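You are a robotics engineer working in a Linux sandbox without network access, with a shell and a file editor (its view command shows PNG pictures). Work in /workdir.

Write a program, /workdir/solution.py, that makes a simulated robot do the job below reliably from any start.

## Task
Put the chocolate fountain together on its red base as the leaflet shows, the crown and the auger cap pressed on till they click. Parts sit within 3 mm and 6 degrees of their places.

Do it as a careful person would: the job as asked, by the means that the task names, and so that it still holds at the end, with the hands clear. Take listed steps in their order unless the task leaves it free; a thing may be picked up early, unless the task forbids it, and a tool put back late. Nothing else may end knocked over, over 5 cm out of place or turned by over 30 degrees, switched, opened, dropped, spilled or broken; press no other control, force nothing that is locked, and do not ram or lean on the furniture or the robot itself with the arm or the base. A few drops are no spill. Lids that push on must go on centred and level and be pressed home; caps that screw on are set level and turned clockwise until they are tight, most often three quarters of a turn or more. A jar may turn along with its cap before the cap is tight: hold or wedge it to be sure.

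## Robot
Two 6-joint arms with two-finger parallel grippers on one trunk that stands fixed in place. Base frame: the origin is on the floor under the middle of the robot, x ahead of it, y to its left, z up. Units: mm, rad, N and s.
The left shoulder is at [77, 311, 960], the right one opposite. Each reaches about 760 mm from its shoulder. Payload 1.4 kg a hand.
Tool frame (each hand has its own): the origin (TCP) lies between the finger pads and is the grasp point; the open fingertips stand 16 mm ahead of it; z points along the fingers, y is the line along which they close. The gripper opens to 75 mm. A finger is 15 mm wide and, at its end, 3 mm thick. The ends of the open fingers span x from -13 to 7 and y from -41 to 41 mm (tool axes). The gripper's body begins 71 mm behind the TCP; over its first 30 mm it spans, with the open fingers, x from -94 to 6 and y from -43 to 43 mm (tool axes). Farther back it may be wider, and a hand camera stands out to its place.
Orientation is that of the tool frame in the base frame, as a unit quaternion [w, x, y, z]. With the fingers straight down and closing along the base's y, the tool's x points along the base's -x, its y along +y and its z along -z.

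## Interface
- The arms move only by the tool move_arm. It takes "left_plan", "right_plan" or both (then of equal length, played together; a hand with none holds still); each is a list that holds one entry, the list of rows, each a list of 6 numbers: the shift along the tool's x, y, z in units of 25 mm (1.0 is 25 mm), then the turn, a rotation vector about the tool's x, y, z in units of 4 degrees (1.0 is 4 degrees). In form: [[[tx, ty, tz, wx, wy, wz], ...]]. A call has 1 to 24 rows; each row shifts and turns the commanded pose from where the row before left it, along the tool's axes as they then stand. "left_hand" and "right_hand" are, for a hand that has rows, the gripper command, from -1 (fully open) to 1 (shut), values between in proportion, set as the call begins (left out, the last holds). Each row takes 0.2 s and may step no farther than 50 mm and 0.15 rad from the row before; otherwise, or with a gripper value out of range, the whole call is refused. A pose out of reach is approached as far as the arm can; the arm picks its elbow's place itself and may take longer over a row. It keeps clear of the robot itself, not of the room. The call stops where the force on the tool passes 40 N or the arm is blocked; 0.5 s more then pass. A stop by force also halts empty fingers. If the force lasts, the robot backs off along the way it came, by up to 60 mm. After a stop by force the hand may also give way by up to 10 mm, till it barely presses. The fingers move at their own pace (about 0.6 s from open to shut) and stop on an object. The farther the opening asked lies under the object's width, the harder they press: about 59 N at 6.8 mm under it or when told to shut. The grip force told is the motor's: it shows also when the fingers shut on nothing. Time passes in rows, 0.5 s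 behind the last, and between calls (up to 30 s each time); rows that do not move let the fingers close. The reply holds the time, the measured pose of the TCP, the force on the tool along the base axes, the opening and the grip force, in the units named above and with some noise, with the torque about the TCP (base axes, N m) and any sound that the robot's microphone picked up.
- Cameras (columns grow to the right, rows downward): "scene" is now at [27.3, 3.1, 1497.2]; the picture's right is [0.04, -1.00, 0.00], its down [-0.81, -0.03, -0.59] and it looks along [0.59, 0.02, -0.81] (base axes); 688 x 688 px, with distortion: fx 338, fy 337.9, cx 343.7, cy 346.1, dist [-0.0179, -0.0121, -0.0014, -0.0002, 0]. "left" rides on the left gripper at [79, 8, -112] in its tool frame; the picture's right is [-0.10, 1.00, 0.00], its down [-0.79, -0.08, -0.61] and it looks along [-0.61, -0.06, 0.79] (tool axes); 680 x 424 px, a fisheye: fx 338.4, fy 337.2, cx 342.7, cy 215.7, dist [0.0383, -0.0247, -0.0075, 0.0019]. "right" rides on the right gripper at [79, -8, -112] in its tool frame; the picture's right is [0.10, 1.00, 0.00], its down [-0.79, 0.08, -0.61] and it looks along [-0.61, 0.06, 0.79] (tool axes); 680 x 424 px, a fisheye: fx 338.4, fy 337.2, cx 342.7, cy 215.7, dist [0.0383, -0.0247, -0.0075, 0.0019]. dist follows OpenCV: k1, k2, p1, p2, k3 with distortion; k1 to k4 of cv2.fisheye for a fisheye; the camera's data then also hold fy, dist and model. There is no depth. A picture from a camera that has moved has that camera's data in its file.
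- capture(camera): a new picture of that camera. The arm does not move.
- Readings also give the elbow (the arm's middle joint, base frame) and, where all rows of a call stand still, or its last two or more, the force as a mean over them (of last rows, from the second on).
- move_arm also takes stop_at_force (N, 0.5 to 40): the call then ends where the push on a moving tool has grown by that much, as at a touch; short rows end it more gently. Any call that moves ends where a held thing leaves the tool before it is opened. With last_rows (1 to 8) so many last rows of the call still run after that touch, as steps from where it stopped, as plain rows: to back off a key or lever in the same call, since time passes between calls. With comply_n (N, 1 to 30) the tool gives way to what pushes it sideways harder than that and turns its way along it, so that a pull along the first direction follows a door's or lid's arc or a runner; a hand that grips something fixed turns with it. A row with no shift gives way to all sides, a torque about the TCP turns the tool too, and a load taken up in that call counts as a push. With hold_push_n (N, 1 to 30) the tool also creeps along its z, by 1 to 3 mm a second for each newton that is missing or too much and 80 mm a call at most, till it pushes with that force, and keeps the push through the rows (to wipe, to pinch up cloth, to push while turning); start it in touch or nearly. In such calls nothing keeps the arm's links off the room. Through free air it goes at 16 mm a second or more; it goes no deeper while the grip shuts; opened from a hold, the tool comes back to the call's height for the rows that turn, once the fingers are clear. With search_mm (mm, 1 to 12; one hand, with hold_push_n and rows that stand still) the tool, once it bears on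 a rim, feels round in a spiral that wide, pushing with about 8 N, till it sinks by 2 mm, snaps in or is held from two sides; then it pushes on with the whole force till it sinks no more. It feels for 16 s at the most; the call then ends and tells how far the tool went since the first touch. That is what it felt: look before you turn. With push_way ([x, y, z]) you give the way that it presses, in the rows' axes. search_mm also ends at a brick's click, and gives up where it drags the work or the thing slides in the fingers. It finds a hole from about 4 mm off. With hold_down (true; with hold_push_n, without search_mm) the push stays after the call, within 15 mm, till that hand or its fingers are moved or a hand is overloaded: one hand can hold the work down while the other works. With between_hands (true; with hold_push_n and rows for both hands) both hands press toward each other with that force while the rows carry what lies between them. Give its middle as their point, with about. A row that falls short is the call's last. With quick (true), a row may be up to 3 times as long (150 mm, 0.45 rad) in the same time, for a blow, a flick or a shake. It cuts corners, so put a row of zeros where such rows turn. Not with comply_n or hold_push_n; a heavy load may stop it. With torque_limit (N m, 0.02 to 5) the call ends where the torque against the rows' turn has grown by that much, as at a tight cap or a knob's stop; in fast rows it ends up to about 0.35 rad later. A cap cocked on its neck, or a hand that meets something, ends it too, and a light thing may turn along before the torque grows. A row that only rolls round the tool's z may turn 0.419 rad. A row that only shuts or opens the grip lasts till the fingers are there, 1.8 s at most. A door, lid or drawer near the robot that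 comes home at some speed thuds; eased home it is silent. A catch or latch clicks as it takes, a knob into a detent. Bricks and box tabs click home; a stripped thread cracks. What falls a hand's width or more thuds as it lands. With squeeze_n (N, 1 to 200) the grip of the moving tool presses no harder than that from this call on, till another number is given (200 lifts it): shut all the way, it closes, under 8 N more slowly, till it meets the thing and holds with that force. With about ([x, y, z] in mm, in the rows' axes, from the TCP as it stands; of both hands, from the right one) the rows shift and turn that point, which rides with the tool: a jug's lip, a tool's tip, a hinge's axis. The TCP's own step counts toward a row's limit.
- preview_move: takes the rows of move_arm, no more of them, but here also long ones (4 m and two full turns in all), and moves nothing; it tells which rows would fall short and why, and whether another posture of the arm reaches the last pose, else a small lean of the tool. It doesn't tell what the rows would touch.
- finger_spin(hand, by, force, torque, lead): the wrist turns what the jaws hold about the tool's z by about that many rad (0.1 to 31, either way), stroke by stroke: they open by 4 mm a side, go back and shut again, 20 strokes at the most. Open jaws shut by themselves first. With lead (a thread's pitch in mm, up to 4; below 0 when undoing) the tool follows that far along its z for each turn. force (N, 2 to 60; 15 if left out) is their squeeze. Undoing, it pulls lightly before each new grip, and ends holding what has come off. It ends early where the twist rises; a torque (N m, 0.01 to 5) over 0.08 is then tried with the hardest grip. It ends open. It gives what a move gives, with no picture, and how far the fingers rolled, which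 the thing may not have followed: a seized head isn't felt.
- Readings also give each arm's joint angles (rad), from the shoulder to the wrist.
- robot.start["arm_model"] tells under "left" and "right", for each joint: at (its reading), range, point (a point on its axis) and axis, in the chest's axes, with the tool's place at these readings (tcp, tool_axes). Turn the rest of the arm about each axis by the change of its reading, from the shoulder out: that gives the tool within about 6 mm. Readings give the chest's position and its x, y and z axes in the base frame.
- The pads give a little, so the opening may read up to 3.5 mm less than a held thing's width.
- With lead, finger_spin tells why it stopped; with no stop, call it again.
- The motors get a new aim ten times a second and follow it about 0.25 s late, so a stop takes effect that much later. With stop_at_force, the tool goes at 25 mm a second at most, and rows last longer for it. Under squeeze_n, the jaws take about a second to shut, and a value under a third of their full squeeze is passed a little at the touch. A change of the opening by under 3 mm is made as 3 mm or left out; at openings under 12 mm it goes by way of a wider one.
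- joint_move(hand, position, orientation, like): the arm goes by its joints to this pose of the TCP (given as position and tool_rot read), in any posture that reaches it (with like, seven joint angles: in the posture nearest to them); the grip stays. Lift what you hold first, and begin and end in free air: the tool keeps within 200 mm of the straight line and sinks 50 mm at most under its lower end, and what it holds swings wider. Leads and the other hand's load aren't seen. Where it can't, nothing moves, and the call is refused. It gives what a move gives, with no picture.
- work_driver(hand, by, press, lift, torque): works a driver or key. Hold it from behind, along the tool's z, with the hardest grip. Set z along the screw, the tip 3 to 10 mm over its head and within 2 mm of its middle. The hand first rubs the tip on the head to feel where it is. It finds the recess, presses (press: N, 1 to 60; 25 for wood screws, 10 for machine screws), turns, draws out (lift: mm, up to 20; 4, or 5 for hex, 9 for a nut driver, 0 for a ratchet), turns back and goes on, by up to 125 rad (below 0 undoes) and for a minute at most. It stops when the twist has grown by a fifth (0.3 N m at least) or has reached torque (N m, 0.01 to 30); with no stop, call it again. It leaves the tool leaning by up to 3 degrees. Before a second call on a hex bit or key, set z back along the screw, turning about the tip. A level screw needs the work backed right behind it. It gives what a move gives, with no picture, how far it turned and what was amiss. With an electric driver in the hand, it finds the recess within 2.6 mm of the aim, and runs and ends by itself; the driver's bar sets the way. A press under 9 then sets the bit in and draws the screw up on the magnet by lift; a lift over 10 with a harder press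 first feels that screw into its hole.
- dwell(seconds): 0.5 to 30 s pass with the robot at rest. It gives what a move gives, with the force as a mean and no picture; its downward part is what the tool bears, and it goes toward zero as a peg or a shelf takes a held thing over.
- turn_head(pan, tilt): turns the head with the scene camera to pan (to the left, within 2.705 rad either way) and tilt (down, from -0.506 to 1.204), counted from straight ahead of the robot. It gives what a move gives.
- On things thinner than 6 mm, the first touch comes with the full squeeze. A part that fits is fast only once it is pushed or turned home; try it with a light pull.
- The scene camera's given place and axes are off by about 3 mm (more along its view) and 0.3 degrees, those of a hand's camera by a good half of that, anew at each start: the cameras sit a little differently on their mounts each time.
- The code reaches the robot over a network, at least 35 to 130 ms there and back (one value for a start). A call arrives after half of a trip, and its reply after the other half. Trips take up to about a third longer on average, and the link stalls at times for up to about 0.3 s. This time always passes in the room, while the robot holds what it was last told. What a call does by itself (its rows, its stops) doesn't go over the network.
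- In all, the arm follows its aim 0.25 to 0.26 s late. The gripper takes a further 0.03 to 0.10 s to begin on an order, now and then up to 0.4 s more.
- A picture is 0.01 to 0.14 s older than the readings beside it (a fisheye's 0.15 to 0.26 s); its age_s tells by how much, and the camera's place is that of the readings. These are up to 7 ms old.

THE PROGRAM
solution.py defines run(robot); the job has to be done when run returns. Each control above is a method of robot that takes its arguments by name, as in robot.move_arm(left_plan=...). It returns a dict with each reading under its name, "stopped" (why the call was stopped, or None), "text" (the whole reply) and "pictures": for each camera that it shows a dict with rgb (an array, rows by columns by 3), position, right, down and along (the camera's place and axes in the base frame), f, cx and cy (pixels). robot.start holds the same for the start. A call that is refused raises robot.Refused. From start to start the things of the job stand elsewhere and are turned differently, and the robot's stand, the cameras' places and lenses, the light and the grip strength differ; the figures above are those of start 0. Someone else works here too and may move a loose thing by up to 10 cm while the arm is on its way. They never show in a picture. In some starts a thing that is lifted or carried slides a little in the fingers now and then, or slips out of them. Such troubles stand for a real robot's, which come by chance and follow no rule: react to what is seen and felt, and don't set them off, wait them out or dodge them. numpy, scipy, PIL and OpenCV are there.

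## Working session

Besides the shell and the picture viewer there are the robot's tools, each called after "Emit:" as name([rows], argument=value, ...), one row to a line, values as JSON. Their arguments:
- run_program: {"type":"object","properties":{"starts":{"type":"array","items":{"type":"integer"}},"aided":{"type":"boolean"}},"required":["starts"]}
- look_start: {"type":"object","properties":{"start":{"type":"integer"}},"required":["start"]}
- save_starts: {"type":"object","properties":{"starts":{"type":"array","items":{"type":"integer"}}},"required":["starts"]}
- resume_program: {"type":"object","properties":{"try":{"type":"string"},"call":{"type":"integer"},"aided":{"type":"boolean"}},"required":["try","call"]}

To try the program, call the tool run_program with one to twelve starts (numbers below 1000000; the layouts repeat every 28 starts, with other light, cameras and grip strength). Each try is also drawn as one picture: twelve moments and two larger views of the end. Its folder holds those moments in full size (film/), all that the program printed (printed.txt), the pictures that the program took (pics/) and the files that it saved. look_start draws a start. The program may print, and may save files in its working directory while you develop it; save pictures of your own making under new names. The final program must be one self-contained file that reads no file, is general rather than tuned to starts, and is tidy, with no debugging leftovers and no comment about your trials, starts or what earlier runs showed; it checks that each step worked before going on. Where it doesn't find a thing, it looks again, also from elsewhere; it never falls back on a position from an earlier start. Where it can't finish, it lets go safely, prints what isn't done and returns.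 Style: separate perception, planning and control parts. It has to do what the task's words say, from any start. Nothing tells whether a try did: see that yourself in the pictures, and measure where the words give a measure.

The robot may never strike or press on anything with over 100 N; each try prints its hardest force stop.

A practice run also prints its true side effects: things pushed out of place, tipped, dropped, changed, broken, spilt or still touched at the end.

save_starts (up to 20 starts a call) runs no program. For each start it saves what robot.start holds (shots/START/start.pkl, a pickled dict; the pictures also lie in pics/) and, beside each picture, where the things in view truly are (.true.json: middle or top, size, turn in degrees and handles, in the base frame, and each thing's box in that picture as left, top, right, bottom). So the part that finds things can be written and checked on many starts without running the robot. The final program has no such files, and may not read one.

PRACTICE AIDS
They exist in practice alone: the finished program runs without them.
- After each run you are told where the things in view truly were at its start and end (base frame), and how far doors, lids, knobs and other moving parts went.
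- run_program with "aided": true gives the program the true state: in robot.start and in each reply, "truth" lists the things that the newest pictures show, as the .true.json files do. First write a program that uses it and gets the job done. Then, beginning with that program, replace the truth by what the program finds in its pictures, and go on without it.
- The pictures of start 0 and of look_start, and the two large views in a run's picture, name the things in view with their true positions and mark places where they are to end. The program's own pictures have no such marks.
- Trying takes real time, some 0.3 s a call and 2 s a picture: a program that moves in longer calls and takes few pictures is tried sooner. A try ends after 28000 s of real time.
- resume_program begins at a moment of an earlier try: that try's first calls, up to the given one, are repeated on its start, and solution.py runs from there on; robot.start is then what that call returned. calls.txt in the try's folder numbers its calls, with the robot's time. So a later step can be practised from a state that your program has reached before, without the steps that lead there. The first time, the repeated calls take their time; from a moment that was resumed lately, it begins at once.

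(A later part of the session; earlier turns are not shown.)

```bash
cd /workdir; cat src/3_finding.py src/4_planning.py
```

```text
def ramp(value, start, end):
    return np.clip((value - start) / (end - start), 0, 1)


class Survey:
    """Looks over the table in one view for parts that stand upright, and for what else is on it."""

    AREA = np.array([[130, -620], [850, 620]])
    TILE = 40
    SURE = 0.76

    def __init__(self, world, view):
        self.world, self.view = world, view
        camera = world.pose(view)
        self.eye, self.back = camera[:3, 3], inverse(camera)
        self.hidden = world.hider(self.eye)
        self.colours = self.sort_colours()

    def pixels(self, points):
        return self.view.pixels(apply(self.back, points))

    def sees(self, points):
        return self.view.shows(apply(self.back, points)) & ~self.hidden(points)

    def sample(self, image, pixels):
        u, v = (np.clip(pixels[..., i] + 0.5, 0, self.view.size[i] - 1).astype(np.int32) for i in (0, 1))
        return image[v, u]

    def sort_colours(self):
        """How well each pixel fits each named colour, judged against the table's own."""
        logs = np.log(cv2.GaussianBlur(self.view.rgb, (0, 0), 0.8) + 12)
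        middle = box(np.arange(250, 600, 8), np.arange(-260, 300, 8), [TABLE])
        samples = self.sample(logs, self.pixels(middle[self.sees(middle)])).reshape(-1, 3)
        samples = samples if len(samples) > 50 else logs[::8, ::8].reshape(-1, 3)
        green = samples @ [-0.5, 1, -0.5]
        difference = logs - np.median(samples[green >= np.median(green)], 0)
        pink, warm, light = (difference @ np.float32(w) for w in ([0.5, -1, 0.5], [1, 0, -1], [1 / 3] * 3))
        neutral = ramp(np.abs(warm), 0.25, 0.12)
        rough = cv2.morphologyEx(light, cv2.MORPH_GRADIENT, np.ones((3, 3), np.uint8))
        plain = neutral * ramp(light, -0.7, -0.45) * ramp(rough, 0.2, 0.08)
        return {"red": ramp(pink, 0.15, 0.3) * ramp(warm, 0.3, 0.6),
                "wood": ramp(warm, 0.12, 0.25) * ramp(pink, 0.2, 0.1) * ramp(light, -0.8, -0.55),
                "dark": ramp(light, -0.35, -0.8) * neutral,
                "steel": ramp(pink, 0.02, 0.05) * neutral * ramp(light, -1.1, -0.7),
                "table": ramp(np.abs(pink), 0.05, 0.03) * plain, "plain": plain}

    def rings(self, kind, spot):
        """The points of the part's coloured rings that would show, and a ring of table round it."""
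        shape, a = SHAPES[kind], np.linspace(0, 2 * np.pi, 20, endpoint=False)
        for r, z, colour in COLOURS[kind] + [(shape.radius + 10.5, 0, "table")]:
            points = np.c_[r * np.cos(a), r * np.sin(a), np.full(len(a), z)]
            points = points[~shape.hides(points, self.eye - spot)]
            if len(points):
                yield points + spot, colour

    def match(self, kind, spot, shifts, careful=False):
        """How much edges and colours speak for the part at spot + each shift.

        A careful match leaves out what known things hide."""
        shape, view, eye = SHAPES[kind], self.view, self.eye - spot

        def placed(points):
            pixels = self.pixels(points)
            return pixels + np.tensordot(shifts, self.pixels(points + np.eye(3)[:, None]) - pixels, 1)

        def shown(points):
            return self.sees(points) if careful else np.ones(len(points), bool)

        rings = [(points[shown(points)], colour) for points, colour in self.rings(kind, spot)]
        if len(rings) < 2 or any(len(points) == 0 for points, _ in rings):
            return np.zeros(len(shifts))
        *own, around = [self.sample(self.colours[colour], placed(points)).mean(1) for points, colour in rings]
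        likely = (np.mean(own, 0) > 0.25) & (around > 0.2)
        score = likely * 0.3 * (np.mean(own, 0) + around)
        if likely.any():
            points, tangents = shape.outline(eye, World.SPACING * np.linalg.norm(eye) / view.focal[0])
            keep = np.flatnonzero(~shape.hides(points, eye))
            keep = keep[::1 + len(keep) // 100]
            seen = shown(points[keep] + spot)
            if seen.mean() < 0.55:
                return np.zeros(len(shifts))
            points, tangents, shifts = points[keep[seen]] + spot, tangents[keep[seen]], shifts[likely]
            normals = view.normals(apply(self.back, points), tangents @ self.back[:3, :3].T)
            score[likely] += view.edginess(placed(points), normals).mean(1)
        return score

    def best_near(self, kind, spot, span, careful=False):
        pixel = np.linalg.norm(self.eye - spot) / self.view.focal[0]
        steps = np.linspace(-span / 2, span / 2, int((2.5 if careful else 1.1) * span / pixel) + 2)
        shifts = box(steps, steps, [0])
        score = self.match(kind, spot, shifts, careful)
        return score.max(), spot + shifts[score.argmax()]

    def find(self, parts):
        """Looks for parts whose place is not known, and puts those it finds into the world."""
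        tiles = box(*(np.arange(low, high, self.TILE) for low, high in self.AREA.T), [TABLE])
        tiles = tiles[self.view.shows(apply(self.back, tiles))]
        table = tiles[self.sample(self.colours["table"], self.pixels(tiles)) > 0.5]
        tiles = tiles[np.any(np.linalg.norm(tiles[:, None] - table, axis=2) < 125, 1)]
        leads = []
        for kind in dict.fromkeys(part.kind for part in parts):
            peaks = sorted((self.best_near(kind, tile, self.TILE) for tile in tiles), key=lambda peak: -peak[0])
            leads += [(kind, spot) for score, spot in peaks[:12] if score > 0.45]
        missing = list(parts)
        while missing:
            wanted = {part.kind: part for part in missing}
            leads = [(kind, spot) for kind, spot in leads if kind in wanted and self.world.has_room(kind, spot, -4)]
            scored = [self.best_near(kind, spot, 6, careful=True) for kind, spot in leads]
            best = max(range(len(leads)), key=lambda i: scored[i][0], default=None)
            if best is None or scored[best][0] < self.SURE:
                break
            part = wanted[leads.pop(best)[0]]
            self.world.put(part, frame(scored[best][1]), ON_TABLE)
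            hidden = self.world.hider(self.eye)
            fit = self.world.fit(self.view, part, hidden)
            if fit and fit.good:
                missing.remove(part)
                self.hidden = hidden
            else:
                self.world.parts.remove(part)
        return missing

    def clutter(self):
        """How high unknown things may stand on the table."""
        plain = self.colours["plain"] > 0.5
        green, known = self.colours["table"] > 0.5, np.zeros(plain.shape, np.uint8)
        for part in self.world.parts:
            outline = self.pixels(apply(self.world.pose(part), part.shape.surface(12)))
            cv2.fillConvexPoly(known, cv2.convexHull(np.rint(outline).astype(np.int32)), 1)
        known = cv2.dilate(known, np.ones((9, 9), np.uint8)) > 0
        xs, ys = (np.arange(low, high, Clutter.CELL) for low, high in self.AREA.T)
        cells = box(xs, ys, [TABLE]).reshape(len(xs), len(ys), 3)

        def heights(taken, smallest, highest):
            taken = cv2.morphologyEx(np.uint8(taken & ~known), cv2.MORPH_OPEN, np.ones((smallest,) * 2, np.uint8))
            levels = [self.sample(taken, self.pixels(cells + UP * z)) for z in np.arange(0, highest, Clutter.CELL)]
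            return np.cumprod(levels, 0).sum(0) * Clutter.CELL

        def within(points, margin):
            planes = ConvexHull(points).equations
            return np.all(cells[..., :2] @ planes[:, :2].T + planes[:, 2] < -margin, -1)

        free = self.sample(green, self.pixels(cells)) & self.view.shows(apply(self.back, cells))
        top = cells[ndimage.binary_opening(free, iterations=4)][:, :2]
        on_table, in_front = within(top, 12), within(np.vstack([top, [0, 0]]), 0)
        beside = heights(~green & ~plain, 9, 70) * ~in_front
        return Clutter(self.AREA[0], np.where(on_table, heights(~green, 3, 150), beside), on_table)


class Clutter:
    """The things that are no parts of the fountain, as heights over a grid on the table."""

    CELL = 6

    def __init__(self, corner, heights, on_table):
        self.corner, self.heights = np.r_[corner, TABLE], heights
        filled = np.arange(0, 260, self.CELL) < heights[..., None]
        self.field = ndimage.distance_transform_edt(~filled).astype(np.float32) * self.CELL - self.CELL / 2
        self.inland = ndimage.distance_transform_edt(on_table & (heights == 0)) * self.CELL

    def cell(self, points):
        index = np.rint((points - self.corner) / self.CELL).astype(int)
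        return tuple(np.moveaxis(np.clip(index, 0, np.array(self.field.shape) - 1), -1, 0))

    def distance(self, points):
        return self.field[self.cell(points)]

    def free_round(self, spots):
        """The radius of bare table round each spot."""
        return self.inland[self.cell(spots)[:2]]


# ============================================================== Planning

FINGERTIP = np.array([7.0, 0.0, 16.0])
OPEN = 75.0


@dataclass(frozen=True)
class Step:
    """How a part is gripped and where it belongs."""
    kind: str
    width: float    # of the part where the fingers close on it
    grip: float     # height of the fingertips over the part's foot
    depth: float    # how far they reach past its axis
    tilts: tuple    # of the hand, in degrees, best first
    hover: float    # height of its foot over the table: clear of all that is built,
    gates: dict     # where it meets each part that it fits closely,
    seat: float     # and at rest
    clicks: bool = False

    @property
    def opening(self):
        return min(OPEN, self.width + 18)

    def grasp(self, yaw, tilt):
        """The tool's pose in the part's frame."""
        rotation = hand_rotation(yaw, tilt)
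        ahead = np.cross(rotation[..., 1], UP) * (self.depth + 6 * np.tan(tilt - 45 * DEG))
        return frame(ahead + UP * self.grip - rotation @ FINGERTIP, rotation)


LEAFLET = [
    Step("basin", 43.6, 10, 2, (45, 38, 50), 100, {"base": 70.5}, 58),
    Step("auger", 10, 125, 4, (55, 48, 62, 70), 104, {"base": 83.5}, 71),
    Step("tower", 35, 62, 8, (58, 50, 66, 74), 243, {"auger": 194, "basin": 87.5}, 70),
    Step("large tier", 42.5, 16.5, 1, (54,), 243, {"tower": 191.3}, 102.5),
    Step("spacer", 43.6, 3, 2, (48, 43), 243, {"tower": 204}, 129.5),
    Step("medium tier", 42.5, 16.5, 1, (50, 45, 54), 243, {"tower": 191.3}, 133),
    Step("spacer", 43.6, 3, 2, (48, 43), 243, {"tower": 204}, 160),
    Step("small tier", 42.5, 16.5, 1, (50, 45, 54), 243, {"tower": 191.3}, 163.5),
    Step("crown", 56, 15, 1, (50, 45, 54), 243, {"tower": 204}, 193, clicks=True),
    Step("cap", 21.2, 6, 3, (48, 43), 243, {"auger": 229}, 218, clicks=True),
]


def backed_off(tool, distance):
    return frame(tool[..., :3, 3] - distance * tool[..., :3, 2], tool[..., :3, :3])


def raised(pose, height):
    return frame(pose[..., :3, 3] + UP * height, pose[..., :3, :3])


def heading(tool):
    return np.arctan2(tool[..., 1, 2], tool[..., 0, 2])


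def carrying(held, spot, yaw, axis=UP):
    """The tool's pose that puts a held part's foot on a spot, with the part along an axis."""
    level = aligning(held[:3, 2], UP)
    rotation = aligning(UP, axis) @ turn(np.multiply.outer(yaw - heading(level), UP)) @ level
    return frame(spot - rotation @ held[:3, 3], rotation)


@functools.cache
def hand_points(gap):
    """Points all over the hand, in the tool frame."""
    points = []
    for piece, spacing in zip(hand_pieces(gap), (8, 8, 16, 24, 12, 16)):
        corners = piece[ConvexHull(piece).simplices]
        shares = np.array([(a, b, 12 - a - b) for a in range(13) for b in range(13 - a)]) / 12
        dense = np.vstack([piece, (shares @ corners).reshape(-1, 3)])
        points += [piece, dense[np.unique(dense // spacing, axis=0, return_index=True)[1]]]
    return np.vstack(points)


class Obstacles:
    """What one arm has to keep clear of."""

    FAR = 60.0

    def __init__(self, world, clutter, arm, ignore=(), other_arm=True):
        self.arm, self.clutter = arm, clutter
        parts = [part for part in world.parts if part not in ignore]
        self.bodies = [(part.shape, inverse(world.pose(part))) for part in parts if part.parent is not arm]
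        self.load = [apply(world.held(part), part.shape.surface(12)) for part in parts if part.parent is arm]
        self.hulls, self.balls = [], []
        for other in world.arms.values():
            if other_arm and other is not arm:
                self.hulls += [ConvexHull(apply(world.pose(other), piece)).equations
                               for piece in hand_pieces(other.gap)]
                self.balls += zip(*link_balls(other.kinematics, other.q))

    def distance(self, points):
        """From each point to the nearest thing on the table, or to the other arm."""
        result = np.full(points.shape[:-1], np.inf) if self.clutter is None else self.clutter.distance(points)
        for shape, back in self.bodies:
            x, y, z = np.moveaxis(points @ back[:3, :3].T + back[:3, 3], -1, 0)
            aside, over = np.hypot(x, y) - shape.radius, np.abs(z - shape.height / 2) - shape.height / 2
            outside = np.hypot(aside.clip(0), over.clip(0))
            result = np.minimum(result, np.where(outside > 0, outside, np.maximum(aside, over)))
        for planes in self.hulls:
            result = np.minimum(result, (points @ planes[:, :3].T + planes[:, 3]).max(-1) - 10)
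        for centre, radius in self.balls:
            result = np.minimum(result, np.linalg.norm(points - centre, axis=-1) - radius - 10)
        return result

    def clearance(self, q, gap, table=True):
        """The room round the arm, its hand and its load in each posture."""
        hand = apply(self.arm.true_tool(q), np.vstack([hand_points(round(gap))] + self.load))
        centres, radii = link_balls(self.arm.kinematics, q)
        plate = np.linalg.norm(np.maximum(PLATE[0] - hand, hand - PLATE[1]).clip(0), axis=-1) - 12
        rooms = [self.distance(hand), plate, self.distance(centres) - radii, centres[..., 2] - radii - TABLE]
        if table:
            rooms.append(hand[..., 2] - TABLE)
        return np.minimum(np.concatenate(rooms, -1).min(-1), self.FAR)

    def cost(self, tools, gap, room=25, least=5, table=False):
        """How awkward each row of tool poses is; infinite where it is out of reach or too tight."""
        q = self.arm.joints_for(tools)
        margin = np.nan_to_num(self.arm.kinematics.margin(q), nan=-1).min(-1)
        cost, able = np.full(margin.shape, np.inf), margin > 0
        if able.any():
            clearance = self.clearance(q[able], gap, table).min(-1)
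            bend = np.abs(np.cos(q[able][..., 4])).max(-1)
            cost[able] = np.where(clearance < least, np.inf, 6 * (1 - clearance / room).clip(0) ** 2
                                  + 2 * (1 - margin[able] / 0.3).clip(0) ** 2 + bend ** 2)
        return cost


@dataclass
class Transfer:
    """Which hand takes a part and how, and where and from which side it sets it down."""
    cost: float
    side: str
    tilt: float
    pick_yaw: float
    place_yaw: float
    stopover: np.ndarray = None


class Planner:
    """Chooses grips, viewpoints and paths."""

    YAWS = np.arange(-150, 151, 6) * DEG
    APPROACH = 45

    def __init__(self, world):
        self.world, self.clutter = world, None

    def obstacles(self, side, **options):
        return Obstacles(self.world, self.clutter, self.world.arms[side], **options)

    @staticmethod
    def parked(side):
        outward = 1 if side == "left" else -1
        return frame([320, 450 * outward, 1010], hand_rotation(-10 * DEG * outward, 22 * DEG))

    def before(self, grasp):
        """Where the hand waits before it goes in for a grasp."""
        return raised(backed_off(grasp, self.APPROACH), 10)

    def grasp_costs(self, side, part, step, pose, tilt, ignore=()):
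        """For each yaw, what it costs to reach for the part if it has this pose."""
        grasps = pose @ step.grasp(self.YAWS, tilt)
        ignore = [part, *ignore] + [other for other in self.world.parts if other is part.parent]
        return self.obstacles(side, ignore=ignore, other_arm=False).cost(
            np.stack([self.before(grasps), grasps, raised(grasps, self.APPROACH)], 1), step.opening)

    def place_costs(self, side, step, stack, held):
        """For each yaw, what it costs to lower a held part on to the stack and to watch that."""
        foot = self.world.pose(stack[0])[:3, 3]
        seated = carrying(held, foot + UP * step.seat, self.YAWS)
        tools = np.stack([raised(seated, step.hover - step.seat + 5), seated, backed_off(seated, 60)], 1)
        own = self.obstacles(side, ignore=stack, other_arm=False).cost(tools, step.opening)
        views, costs = self.watch_costs(opposite(side), step, foot, other_arm=False)
        return own + np.minimum((costs + self.parallax_cost(side, self.YAWS[:, None], heading(views))).min(1), 12)

    @staticmethod
    def parallax_cost(side, yaw, watcher_yaw):
        apart = (yaw - watcher_yaw) * (1 if side == "right" else -1)
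        return ((apart - 105 * DEG) / (30 * DEG)) ** 2

    def viewpoints(self, side, target, distances, elevations):
        """Tool poses from which the hand's camera has a target in front of its fingers."""
        distance, elevation, yaw = box(distances, np.multiply(elevations, DEG), self.YAWS[::2]).T
        rotation = hand_rotation(yaw, 62 * DEG - elevation)
        eye = target - distance[:, None] * hand_rotation(yaw, 90 * DEG - elevation)[..., 2]
        return frame(eye - rotation @ self.world.arms[side].mount[:3, 3], rotation), distance, elevation

    def watch_costs(self, side, step, foot, **options):
        target = foot + UP * (np.mean(list(step.gates.values())) + step.seat + step.grip) / 2
        tools, distance, elevation = self.viewpoints(side, target, (250, 290, 340, 400), (12, 20, 28, 36))
        costs = self.obstacles(side, **options).cost(tools[:, None], OPEN, room=45, least=25, table=True)
        return tools, costs + (distance - 250) / 100 + np.abs(elevation - 20 * DEG) / (20 * DEG)

    def watch(self, side, step, foot):
        """Poses, best first, from which a hand can watch the other one at work over a foot."""
        holder = self.world.arms[opposite(side)]
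        tools, costs = self.watch_costs(side, step, foot)
        costs += self.parallax_cost(holder.side, heading(self.world.pose(holder)), heading(tools))
        return ranked(tools, costs)

    def overlook(self, side, target, yaw):
        """Poses, best first, that look down on a target from a safe height, at about a yaw."""
        tools, distance, elevation = self.viewpoints(side, target, (330, 390, 450), (40, 50, 60))
        costs = self.obstacles(side).cost(tools[:, None], OPEN, room=60, least=50, table=True)
        return ranked(tools, costs + (distance - 330) / 100 + ((heading(tools) - yaw) / (30 * DEG)) ** 2)

    def transfers(self, part, step, stack):
        """Ways, best first, to bring a part to the stack with one grip."""
        options = []
        for side, (rank, tilt) in itertools.product(SIDES, enumerate(np.multiply(step.tilts, DEG))):
            picks = self.grasp_costs(side, part, step, self.world.pose(part), tilt)
            if np.isfinite(picks).any():
                places = self.place_costs(side, step, stack, inverse(step.grasp(0, tilt)))
                options.append(Transfer(picks.min() + places.min() + 0.4 * rank, side, tilt,
                                        self.YAWS[picks.argmin()], self.YAWS[places.argmin()]))
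        return sorted((option for option in options if option.cost < np.inf), key=lambda option: option.cost)

    def paths(self, side, goal, gap, ignore=()):
        """Yields free paths to a tool pose as lists of postures, the more direct ones first."""
        arm, obstacles = self.world.arms[side], self.obstacles(side, ignore=ignore)
        ends = np.array([arm.q, arm.joints_for(goal)])
        if not np.isfinite(ends).all():
            return
        tools, end_rooms = arm.true_tool(ends), obstacles.clearance(ends, gap)
        inward = unit((arm.kinematics.foot - tools[:, :3, 3]) * [1, 1, 0])
        routes = [ends]
        for height, pull in itertools.product((840, 900, 960, 1020, 1070), (0, 70, 140, 220)):
            places = np.c_[tools[:, :2, 3], np.maximum(tools[:, 2, 3], height)] + pull * inward
            vias = arm.joints_for(frame(places, tools[:, :3, :3]))
            able = np.nan_to_num(arm.kinematics.margin(vias), nan=-1) > 0
            routes += [np.vstack([ends[:1], vias[used], ends[1:]])
                       for used in ([0], [1], [0, 1]) if able[used].all()]
        candidates = []
        for route in routes:
            q = np.vstack([np.linspace(a, b, 2 + int(np.abs(b - a).max() / 0.035))[1:]
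                           for a, b in itertools.pairwise(route)])
            steps = np.diff(np.vstack([tools[:1, :3, 3], arm.true_tool(q)[:, :3, 3]]), axis=0)
            candidates.append((q, np.cumsum(np.linalg.norm(steps, axis=1))))
        candidates.sort(key=lambda candidate: candidate[1][-1])
        for room in (30, 15):
            for q, run in candidates:
                needed = np.minimum(end_rooms[0] + 0.2 * run, end_rooms[1] + 0.2 * (run[-1] - run)) - 4
                needed = np.minimum(needed, room)
                if all(np.all(obstacles.clearance(q[some], gap) >= needed[some])
                       for some in (slice(0, None, 4), slice(None))):
                    yield q


def opposite(side):
    return SIDES[1 - SIDES.index(side)]


def ranked(poses, costs):
    order = np.argsort(costs)
    return poses[order[np.isfinite(costs[order])]]
```

```bash
cd /workdir; cat src/5_control.py src/6_job.py; cat dev/wrap.py dev/lib.py
```

```text
# ============================================================== Control

class Trouble(Exception):
    """Something did not go as planned."""


class Arm:
    """Moves an arm's tool to true poses.

    Every move starts from the reading, so that repeating it takes up what the soft joints left."""

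    STILL = [0.0] * 6

    def __init__(self, robot, world, planner, side):
        self.robot, self.world, self.planner, self.side = robot, world, planner, side
        self.state = world.arms[side]
        self.lead = np.zeros(3)     # how far the command has got ahead of the tool since it last travelled

    @property
    def pose(self):
        return self.world.pose(self.state)

    @property
    def load(self):
        return next((part for part in self.world.parts if part.parent is self.state), None)

    def rows(self, postures, stride):
        """Rows of move_arm that lead through the postures, slower at both ends."""
        poses = self.state.kinematics.tool(np.vstack([self.state.q, postures])) @ self.state.leftover
        places, rotations = poses[:, :3, 3], Rotation.from_matrix(poses[:, :3, :3])
        lengths = np.maximum(np.linalg.norm(np.diff(places, axis=0), axis=1),
                             300 * (rotations[:-1].inv() * rotations[1:]).magnitude()) + 1e-6
        run, marks = np.r_[0, np.cumsum(lengths)], [0]
        while marks[-1] < run[-1]:
            marks.append(marks[-1] + min(stride, 9 + 0.45 * min(marks[-1], run[-1] - marks[-1])))
        marks = np.minimum(np.array(marks) * run[-1] / marks[-1], run[-1])
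        poses = frame(interp1d(run, places, axis=0)(marks), Slerp(run, rotations)(marks).as_matrix())
        steps = inverse(poses[:-1]) @ poses[1:]
        return np.c_[steps[:, :3, 3] / 25, rotvec(steps[:, :3, :3]) / (4 * DEG)].tolist()

    def send(self, rows, opening=None, **options):
        """Plays rows; returns the text of the reply."""
        if opening is not None:
            options[self.side + "_hand"] = 1 - 2 * opening / OPEN
        for first in range(0, len(rows), 24):
            reply = self.robot.move_arm(**{self.side + "_plan": [rows[first:first + 24]]}, **options)
            self.world.read(reply)
            if reply["stopped"] or "out of reach" in reply["text"]:
                self.lead = np.zeros(3)
                raise Trouble(f"the {self.side} arm stopped short: {reply['stopped'] or 'out of reach'}")
        return reply["text"]

    def allows(self, rows):
        """Whether the robot itself finds that it can play the rows."""
        poses = list(itertools.accumulate((nudge(np.multiply(row, [25] * 3 + [4 * DEG] * 3)) for row in rows),
                                          np.matmul, initial=np.eye(4)))
        poses = np.array(poses[:-1:1 + len(rows) // 23] + poses[-1:])
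        steps = inverse(poses[:-1]) @ poses[1:]
        rows = np.c_[steps[:, :3, 3] / 25, rotvec(steps[:, :3, :3]) / (4 * DEG)].tolist()
        return "every row is in reach" in self.robot.preview_move(**{self.side + "_plan": [rows]})["text"]

    def travel(self, goals, opening=None):
        """Goes by a free path to the first of the poses that it can get to."""
        for goal in goals:
            for path in itertools.islice(self.planner.paths(self.side, goal, max(self.state.gap, opening or 0)), 4):
                rows = self.rows(path, 34)
                if self.allows(rows):
                    self.send(rows + [self.STILL], opening)
                    self.lead = np.zeros(3)
                    return
        raise Trouble(f"the {self.side} arm finds no free path")

    def reach(self, pose, stride=15):
        """One straight move towards a pose; returns the text of the reply."""
        q = self.state.joints_for(pose)
        if not np.isfinite(q).all():
            raise Trouble(f"the {self.side} arm cannot reach that far")
        aim = (self.state.kinematics.tool(q) @ self.state.leftover)[:3, 3]
        text = self.send(self.rows(q, stride))
        self.lead += aim - self.state.reading[:3, 3]
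        return text

    def settle(self, pose, tolerance, tries=5):
        """Moves till the tool is within the tolerance of a pose."""
        for _ in range(tries):
            if np.abs(apply(inverse(pose) @ self.pose, [[0, 0, 0], [0, 0, -60]])).max() < tolerance:
                break
            self.reach(pose)

    def ease(self, keep=0.0):
        """Takes back what the command is ahead of the tool, so that it no longer pushes."""
        self.reach(frame(self.pose[:3, 3] - (1 - keep) * self.lead, self.pose[:3, :3]))

    def grip(self, opening):
        self.send([self.STILL] * 4, opening)

    def park(self):
        parked = self.planner.parked(self.side)
        if np.linalg.norm(self.pose[:3, 3] - parked[:3, 3]) > 40:
            self.travel([parked])


# ============================================================== The job

class Assembly:
    """Finds the parts and mounts them one by one."""

    def __init__(self, robot):
        self.robot, self.world = robot, World(robot.start)
        self.planner = Planner(self.world)
        self.arms = {side: Arm(robot, self.world, self.planner, side) for side in SIDES}
        self.base, self.stand = Part("base"), Part("stand")
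        self.loose = [Part(step.kind) for step in LEAFLET]
        self.stack = [self.base]
        for side in SIDES:
            self.world.fit_fingers(View(side, robot.start["pictures"][side]))

    def built(self, kind):
        return next(part for part in self.stack if part.kind == kind)

    # ---------------------------------------------------------- looking

    def picture(self, camera):
        return View(camera, self.robot.capture(camera=camera)["pictures"][camera])

    def look(self, *cameras):
        """The parts that the cameras see where they are expected."""
        return {part for camera in cameras for part, fit in self.world.observe(self.picture(camera)).items()
                if fit.good}

    def missing(self):
        return [part for part in [self.base, self.stand, *self.loose]
                if part not in self.world.parts and part.kind != "auger"]

    def search(self, view):
        self.world.observe(view)
        if self.missing():
            Survey(self.world, view).find(self.missing())
        for part in self.loose:
            if part.kind == "auger" and part not in self.world.parts and self.stand in self.world.parts:
                self.world.put(part, raised(self.world.pose(self.stand), 10), ON_PEG, self.stand)

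    def survey(self):
        """Finds the parts, and learns the arms' errors from how the hands' cameras see them."""
        for arm in self.arms.values():
            arm.park()
        scene = self.picture("scene")
        self.search(scene)
        self.planner.clutter = Survey(self.world, scene).clutter()
        middle = np.mean([self.world.pose(part)[:3, 3] for part in self.world.parts], 0)
        for side, inward in zip(SIDES, (-1, 1)):
            for yaw, aside in ((40, -100), (5, 0), (75, 60)):
                self.arms[side].travel(self.planner.overlook(side, middle + [0, aside * inward, 0], yaw * inward * DEG)[:6])
                self.search(self.picture(side))
            self.arms[side].park()
        self.world.observe(scene)
        if self.missing():
            raise Trouble("cannot find: " + ", ".join(part.kind for part in self.missing()))

    # ---------------------------------------------------------- taking a part

    def pick(self, arm, part, step, transfer):
        world = self.world

        def grasp():
            return world.pose(part) @ step.grasp(transfer.pick_yaw, transfer.tilt)

        def check():
            if part not in self.look(arm.side):
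                trace("NOT SEEN")

        self.arms[opposite(arm.side)].park()
        arm.travel([self.planner.before(grasp())], step.opening)
        check()
        arm.settle(self.planner.before(grasp()), 2.5)
        arm.reach(backed_off(grasp(), 14))
        check()
        arm.settle(raised(grasp(), 1), 1.5)
        check()
        arm.settle(grasp(), 0.9)
        arm.grip(0)
        if not -5 < arm.state.gap - step.width < 2:
            raise Trouble(f"the fingers missed the {part.kind}")
        world.take(part, arm.state)
        start = arm.pose
        for height in (6, 15, self.planner.APPROACH):
            arm.reach(raised(start, height))
        check()

    # ---------------------------------------------------------- mounting it

    def standing(self, part, guide):
        """The height of a part's foot over the table, how far it is off the guide's axis, and its lean."""
        pose = self.world.pose(part)
        seen = inverse(self.world.pose(guide)) @ pose
        return pose[2, 3] - self.world.pose(self.base)[2, 3], np.hypot(*seen[:2, 3]), angle_between(seen[:3, 2], UP)

    def over(self, part, guide, height, yaw):
        """The tool pose that has the held part on the guide's axis, its foot at a height over the table."""
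        pose = self.world.pose(guide)
        rise = self.world.pose(self.base)[2, 3] + height - pose[2, 3]
        return carrying(self.world.held(part), pose[:3, 3] + pose[:3, 2] * rise / pose[2, 2], yaw, pose[:3, 2])

    def watch(self, arm, part):
        """Looks at the held part and the stack with both hands' cameras."""
        self.world.loosen(part, HELD_CREEP)
        for other in self.stack[1:]:
            self.world.loosen(other, STACK_CREEP)
        return self.look(arm.side, opposite(arm.side))

    def steer(self, arm, part, guide, drop):
        """Moves the held part down by drop and on to the guide's axis; returns the text of the reply."""
        pose, line = self.world.pose(part), self.world.pose(guide)
        foot, axis = pose[:3, 3], line[:3, 2]
        goal = line[:3, 3] + axis * (foot[2] - drop - line[2, 3]) / axis[2]
        lean = np.cross(pose[:3, 2], axis)
        righting = turn(lean * ramp(np.linalg.norm(lean), 0.4 * DEG, 1.2 * DEG))
        return arm.reach(frame(goal, righting) @ frame(-foot) @ arm.pose)

    def thread(self, arm, part, guide, gate):
        """Brings the held part's foot past a narrow fit, starting anew where it lands on the rim."""
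        for _ in range(6):
            while (over := self.standing(part, guide)[0] - gate) > 12:
                self.steer(arm, part, guide, min(over - 8, 25))
                arm.lead[:] = 0
                self.watch(arm, part)
            for _ in range(14):
                height, aside, lean = self.standing(part, guide)
                if height < gate - 2.5:
                    return
                if arm.lead[2] < -7:
                    break
                over = height - gate
                self.steer(arm, part, guide, over + 4 if aside < 0.6 and over < 3.5 or over < -0.8 else
                           np.clip(over - 1.5, 0.3, 4))
                self.watch(arm, part)
            trace("REDO")
            for _ in range(6):
                if self.standing(part, guide)[0] < gate + 4:
                    arm.reach(raised(arm.pose, 8))
            self.watch(arm, part)
        raise Trouble(f"the {part.kind} does not go on to the {guide.kind}")

    def sink(self, arm, part, guide, seat, most):
        """Lowers the held part along its guide till it clicks or the command leads by most."""
        for _ in range(40):
            over = self.standing(part, guide)[0] - seat
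            if arm.lead[2] < -most:
                return False
            text = self.steer(arm, part, guide, np.clip(over - 4, 5, 14))
            self.watch(arm, part)
            if "click" in text:
                return True
        return False

    def mount(self, arm, part, step, yaw):
        world, watcher = self.world, self.arms[opposite(arm.side)]
        guides = [self.built(kind) for kind in step.gates]
        arm.travel([self.over(part, self.base, step.hover + 5, yaw)])
        watcher.travel(self.planner.watch(watcher.side, step, world.pose(self.base)[:3, 3])[:8], OPEN)
        world.take(part, arm.state)
        if part not in self.watch(arm, part):
            trace("NOT IN HAND")
        for guide, gate in zip(guides, step.gates.values()):
            self.thread(arm, part, guide, gate)
        clicked = self.sink(arm, part, guides[-1], step.seat, 60 if step.clicks else 6)
        while arm.lead[2] < -3:
            self.steer(arm, part, guides[-1], max(arm.lead[2], -10))
        self.watch(arm, part)
        arm.grip(step.opening)
        world.put(part, world.pose(part), SETTLING, self.base)
        self.loose.remove(part)
        self.stack.append(part)
        arm.reach(backed_off(arm.pose, 60))
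        self.look(*SIDES)

    def run(self):
        self.survey()
        for step in LEAFLET:
            options = [(transfer, part) for part in self.loose if part.kind == step.kind
                       for transfer in self.planner.transfers(part, step, self.stack)]
            transfer, part = min(options, key=lambda option: option[0].cost)
            arm = self.arms[transfer.side]
            self.pick(arm, part, step, transfer)
            self.mount(arm, part, step, transfer.place_yaw)
        for arm in self.arms.values():
            arm.park()


def run(robot):
    Assembly(robot).run()


# ---- dev only: record and trace
import pickle as _pk, time as _tm, traceback as _tb, os as _os
np.set_printoptions(suppress=True,precision=1,linewidth=220)
_T=[None]; _CNT=[0]
def trace(*a):
    print('[%d]'%_CNT[0],*a,file=_T[0],flush=True)
class _Rec:
    def __init__(s,r):
        s._r=r; s.start=r.start; s.Refused=r.Refused; s.log=[('start',{},{k:v for k,v in r.start.items()})]
    def __getattr__(s,name):
        f=getattr(s._r,name)
        def g(**kw):
            _CNT[0]+=1
            rep=f(**kw); d={k:v for k,v in rep.items() if k!='pictures'}
            d['pictures']={c:{k:v for k,v in p.items() if k!='rgb'} for c,p in (rep.get('pictures') or {}).items()}
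            s.log.append((name,kw,d))
            extra=[l for l in rep['text'].split('\n') if not l.startswith(('left_','right_','time','chest','head','left j','right j','taken','every row'))]
            if extra or rep.get('stopped'): trace('   !!',name,rep.get('stopped'),extra)
            return rep
        return g
def _hook(cls,name,before=None,after=None):
    f=getattr(cls,name,None)
    if f is None: return
    def g(self,*a,**k):
        if before: before(self,*a,**k)
        try: r=f(self,*a,**k)
        except Trouble as e:
            if not getattr(e,'seen',0): trace('TROUBLE in',name,':',e); e.seen=1
            raise
        if after: after(self,r,*a,**k)
        return r
    setattr(cls,name,g)
def _short(k): return {'large tier':'lar','medium tier':'med','small tier':'sml','basin':'bsn','stand':'stn'}.get(k,k[:3])
_SEEN=[]
def _obs(w,r,view): (lambda *a:_SEEN.append(' '.join(a)) if _INW[0] else trace('   see',*a))(view.camera[:2],' '.join('%s%s:%.0f%s'%('' if f.good else '!',_short(p.kind),100*f.quality,'/s%.0f'%f.surprise if getattr(f,'surprise',0)>8 else '') for p,f in r.items() if _ALL[0] or p.kind in _FOCUS))
_INW=[0]; _ALL=[True]; _FOCUS=set()
def _watch(A,r,arm,part,*a,**k):
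    st=next(s for s in LEAFLET if s.kind==part.kind); W=A.world; o=''
    for g in st.gates:
        G=A.built(g); seen=inverse(W.pose(G))@W.pose(part); o+='off %s ln %s '%(_v(seen[:2,3]),_v(seen[:2,2]/DEG))+('(g %s %s) '%(_v((inverse(W.pose(A.base))@W.pose(G))[:2,3]),_v(W.pose(G)[:2,2]/DEG)) if g in('auger','tower') else '')
    h=W.held(part)
    _INW[0]=0
    trace('h=%.1f'%(W.pose(part)[2,3]-W.pose(A.base)[2,3]),o+'lead',_v(arm.lead),'F',_v(arm.state.force,0),'held',_v(np.r_[h[:3,3],np.arctan2(-h[0,2],-h[2,2])/DEG]),'|',' | '.join(_SEEN))
def _v(x,n=1): return ','.join('%.*f'%(n,v) for v in x)
def _focus(part,step,pick):
    _FOCUS.clear(); _FOCUS.update([part.kind]+([] if pick else list(step.gates)))
def _stack(A,*a,**k):
    W=A.world
    trace('STACK base',W.pose(A.base)[:3,3],*['| %s %s %.1f'%(_short(p.kind),(inverse(W.pose(A.base))@W.pose(p))[:3,3],angle_between(W.pose(p)[:3,2],UP)/DEG) for p in A.stack[1:]])
_SNAP={}
def _snap(w,view):
    key=lambda t: t if t is None or isinstance(t,str) else t.side if isinstance(t,ArmState) else id(t)
    _SNAP.setdefault(_CNT[0] if view.camera=='scene' or True else 0,dict(camera=view.camera,mean=w.belief.mean.copy(),cov=w.belief.cov.copy(),blocks={key(k):v for k,v in w.belief.blocks.items()},
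        parts=[(id(p),p.kind,p.nominal.copy(),key(p.parent)) for p in w.parts],arms={s:{k:getattr(a,k) for k in('reading','q','lag','load','leftover','gap','force')} for s,a in w.arms.items()}))
def install():
    _hook(World,'observe',before=_snap,after=_obs)
    _hook(Arm,'travel',after=lambda s,r,*a,**k: trace(' travel',s.side,s.pose[:3,3],'yaw %.0f tilt %.0f'%(heading(s.pose)/DEG,angle_between(s.pose[:3,2],-UP)/DEG)))
    _hook(Arm,'grip',after=lambda s,r,o: trace(' grip',s.side,o,'gap',s.state.gap,'at',s.pose[:3,3],'lead',s.lead))
    for n in ('reach','send','park'): _hook(Arm,n)
    _hook(Assembly,'watch',before=lambda *a,**k:(_SEEN.clear(),_INW.__setitem__(0,1)),after=_watch)
    _hook(Assembly,'survey',before=lambda *a,**k:_ALL.__setitem__(0,True),after=lambda A,r,*a,**k:(_ALL.__setitem__(0,False),trace('FOUND',*['%s %s'%(_short(p.kind),A.world.pose(p)[:3,3]) for p in A.world.parts])))
    _hook(Assembly,'pick',before=lambda A,arm,part,step,t,*a:_focus(part,step,1) or trace('PICK',part.kind,A.world.pose(part)[:3,3],t.side,'tilt %.0f yaw %.0f -> %.0f cost %.1f'%(t.tilt/DEG,t.pick_yaw/DEG,t.place_yaw/DEG,t.cost)))
    _hook(Assembly,'mount',before=lambda A,arm,part,step,*a:_focus(part,step,0) or trace('MOUNT',part.kind),after=_stack)
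    _hook(Assembly,'thread',after=lambda A,r,*a:trace(' threaded'))
    _hook(Assembly,'sink',after=lambda A,r,*a:trace(' sunk',r))
_run=run
def run(robot):
    _T[0]=open('trace.txt','w'); install(); rec=_Rec(robot); t=_tm.time()
    try: _run(rec)
    except Exception: print(_tb.format_exc()[-300:]); trace(_tb.format_exc())
    finally:
        _pk.dump(rec.log,open('log.pkl','wb')); _pk.dump(_SNAP,open('snap.pkl','wb')); print('wall %.0f cpu %.0f'%(_tm.time()-t,_tm.process_time()))
import glob,pickle,time,json,os,sys
for _f in sorted(glob.glob('/workdir/src/[0-8]_*.py')): exec(compile(open(_f).read(),_f,'exec'))
np.set_printoptions(suppress=True,precision=2,linewidth=200)
NAMES={'fountain base':'base','fountain basin':'basin','fountain auger':'auger','fountain tower':'tower','large tier':'large tier','medium tier':'medium tier','small tier':'small tier','tier spacer':'spacer','fountain crown':'crown','auger cap':'cap'}
def truth_parts(things):
    out=[]
    for t in things:
        if t['name'] in NAMES:
            out.append((NAMES[t['name']],np.array([t['centre'][0],t['centre'][1],t['foot_top_z'][0]])))
            if t['name']=='fountain auger': out.append(('stand',np.array([t['centre'][0],t['centre'][1],730.])))
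    return out
def overlay(world,view,fits=None,k=2,dots=True):
    im=cv2.resize((255*(view.rgb[...,::-1]/255.)**0.85).astype(np.uint8),None,fx=k,fy=k,interpolation=cv2.INTER_CUBIC)
    hidden=world.hider(world.pose(view)[:3,3]); labels=[]
    for p in world.parts:
        P,_=world.lines(view,p,hidden)
        if not len(P): continue
        uv=view.pixels(apply(inverse(world.pose(view))@world.pose(p),P)); f=(fits or {}).get(p)
        col=(0,255,255) if f is None else (255,0,255) if f.good else (0,0,255)
        if dots:
            for u in uv: cv2.circle(im,tuple(np.round(((u+.5)*k-.5)*8).astype(int)),5,col,-1,cv2.LINE_AA,3)
        if f: labels.append((uv.mean(0)*k,'%.2f'%f.quality))
    if view.fisheye: im=np.ascontiguousarray(im[::-1,::-1])
    for u,t in labels:
        if view.fisheye: u=np.array(im.shape[1::-1])-u
        cv2.putText(im,t,tuple(u.astype(int)),0,0.45,(255,0,0),1,cv2.LINE_AA)
    return im
def sheet(ims,cols,path):
    h=max(i.shape[0] for i in ims);w=max(i.shape[1] for i in ims)
    ims=[cv2.copyMakeBorder(i,0,h-i.shape[0],0,w-i.shape[1],0) for i in ims]
    while len(ims)%cols: ims.append(np.zeros_like(ims[0]))
    cv2.imwrite(path,np.vstack([np.hstack(ims[i:i+cols]) for i in range(0,len(ims),cols)]))
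_RUNS={}
def rundir(run):
    g=sorted(glob.glob('/workdir/runs/%s*'%run)); return g[0]
def getrun(run):
    if run not in _RUNS:
        d=rundir(run); _RUNS[run]=(d,pickle.load(open(d+'/log.pkl','rb')),pickle.load(open(d+'/snap.pkl','rb')) if os.path.exists(d+'/snap.pkl') else None)
    return _RUNS[run]
def picfile(d,L,n):
    F=sorted((f for f in glob.glob(d+'/pics/*.png') if int(os.path.basename(f).split('_')[0])>0),key=lambda f:int(os.path.basename(f).split('_')[0]))
    return F[sum(1 for e in L[:n] if e[0]=='capture')]
def getview(run,n):
    d,L,_=getrun(run); cam=L[n][1]['camera']; pic=dict(L[n][2]['pictures'][cam]); pic['rgb']=cv2.imread(picfile(d,L,n))[...,::-1]
    return View(cam,pic)
def load(run,n):
    "world as it was just before the picture of call n was fitted"
    d,L,S=getrun(run); s=S[n]; W=World(L[0][2]); parts={i:Part(k,nom) for i,k,nom,_ in s['parts']}
    for i,k,nom,par in s['parts']: parts[i].parent=None if par is None else W.arms[par] if par in SIDES else parts[par]
    W.parts=list(parts.values()); W.belief.mean,W.belief.cov=s['mean'].copy(),s['cov'].copy(); W.belief.blocks={parts.get(k,k):v for k,v in s['blocks'].items()}
    for sd,a in s['arms'].items(): W.arms[sd].__dict__.update(a)
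    return W,getview(run,n)
def crop_to(W,v,im,kind,k,size):
    p=[p for p in W.parts if p.kind==kind]; p=max(p,key=lambda p:(p.parent is not None,-np.linalg.norm(W.pose(p)[:3,3]-W.pose(v)[:3,3])))
    u=v.pixels(apply(inverse(W.pose(v))@W.pose(p),[[0,0,p.shape.height/2]]))[0]*k
    if v.fisheye: u=np.array(im.shape[1::-1])-u
    return cv2.getRectSubPix(im,size,tuple(map(float,u)))
```

```bash
cd /workdir; ls runs; ls runs/011_start0 | head -20
```

```text
003_start4
004_start0
005_start0
006_start0
006_start13
007_start0
008_start0
009_start0
010_start13
011_start0
calls.txt
film
film.png
log.pkl
pics
printed.txt
snap.pkl
solution.py
trace.txt
```

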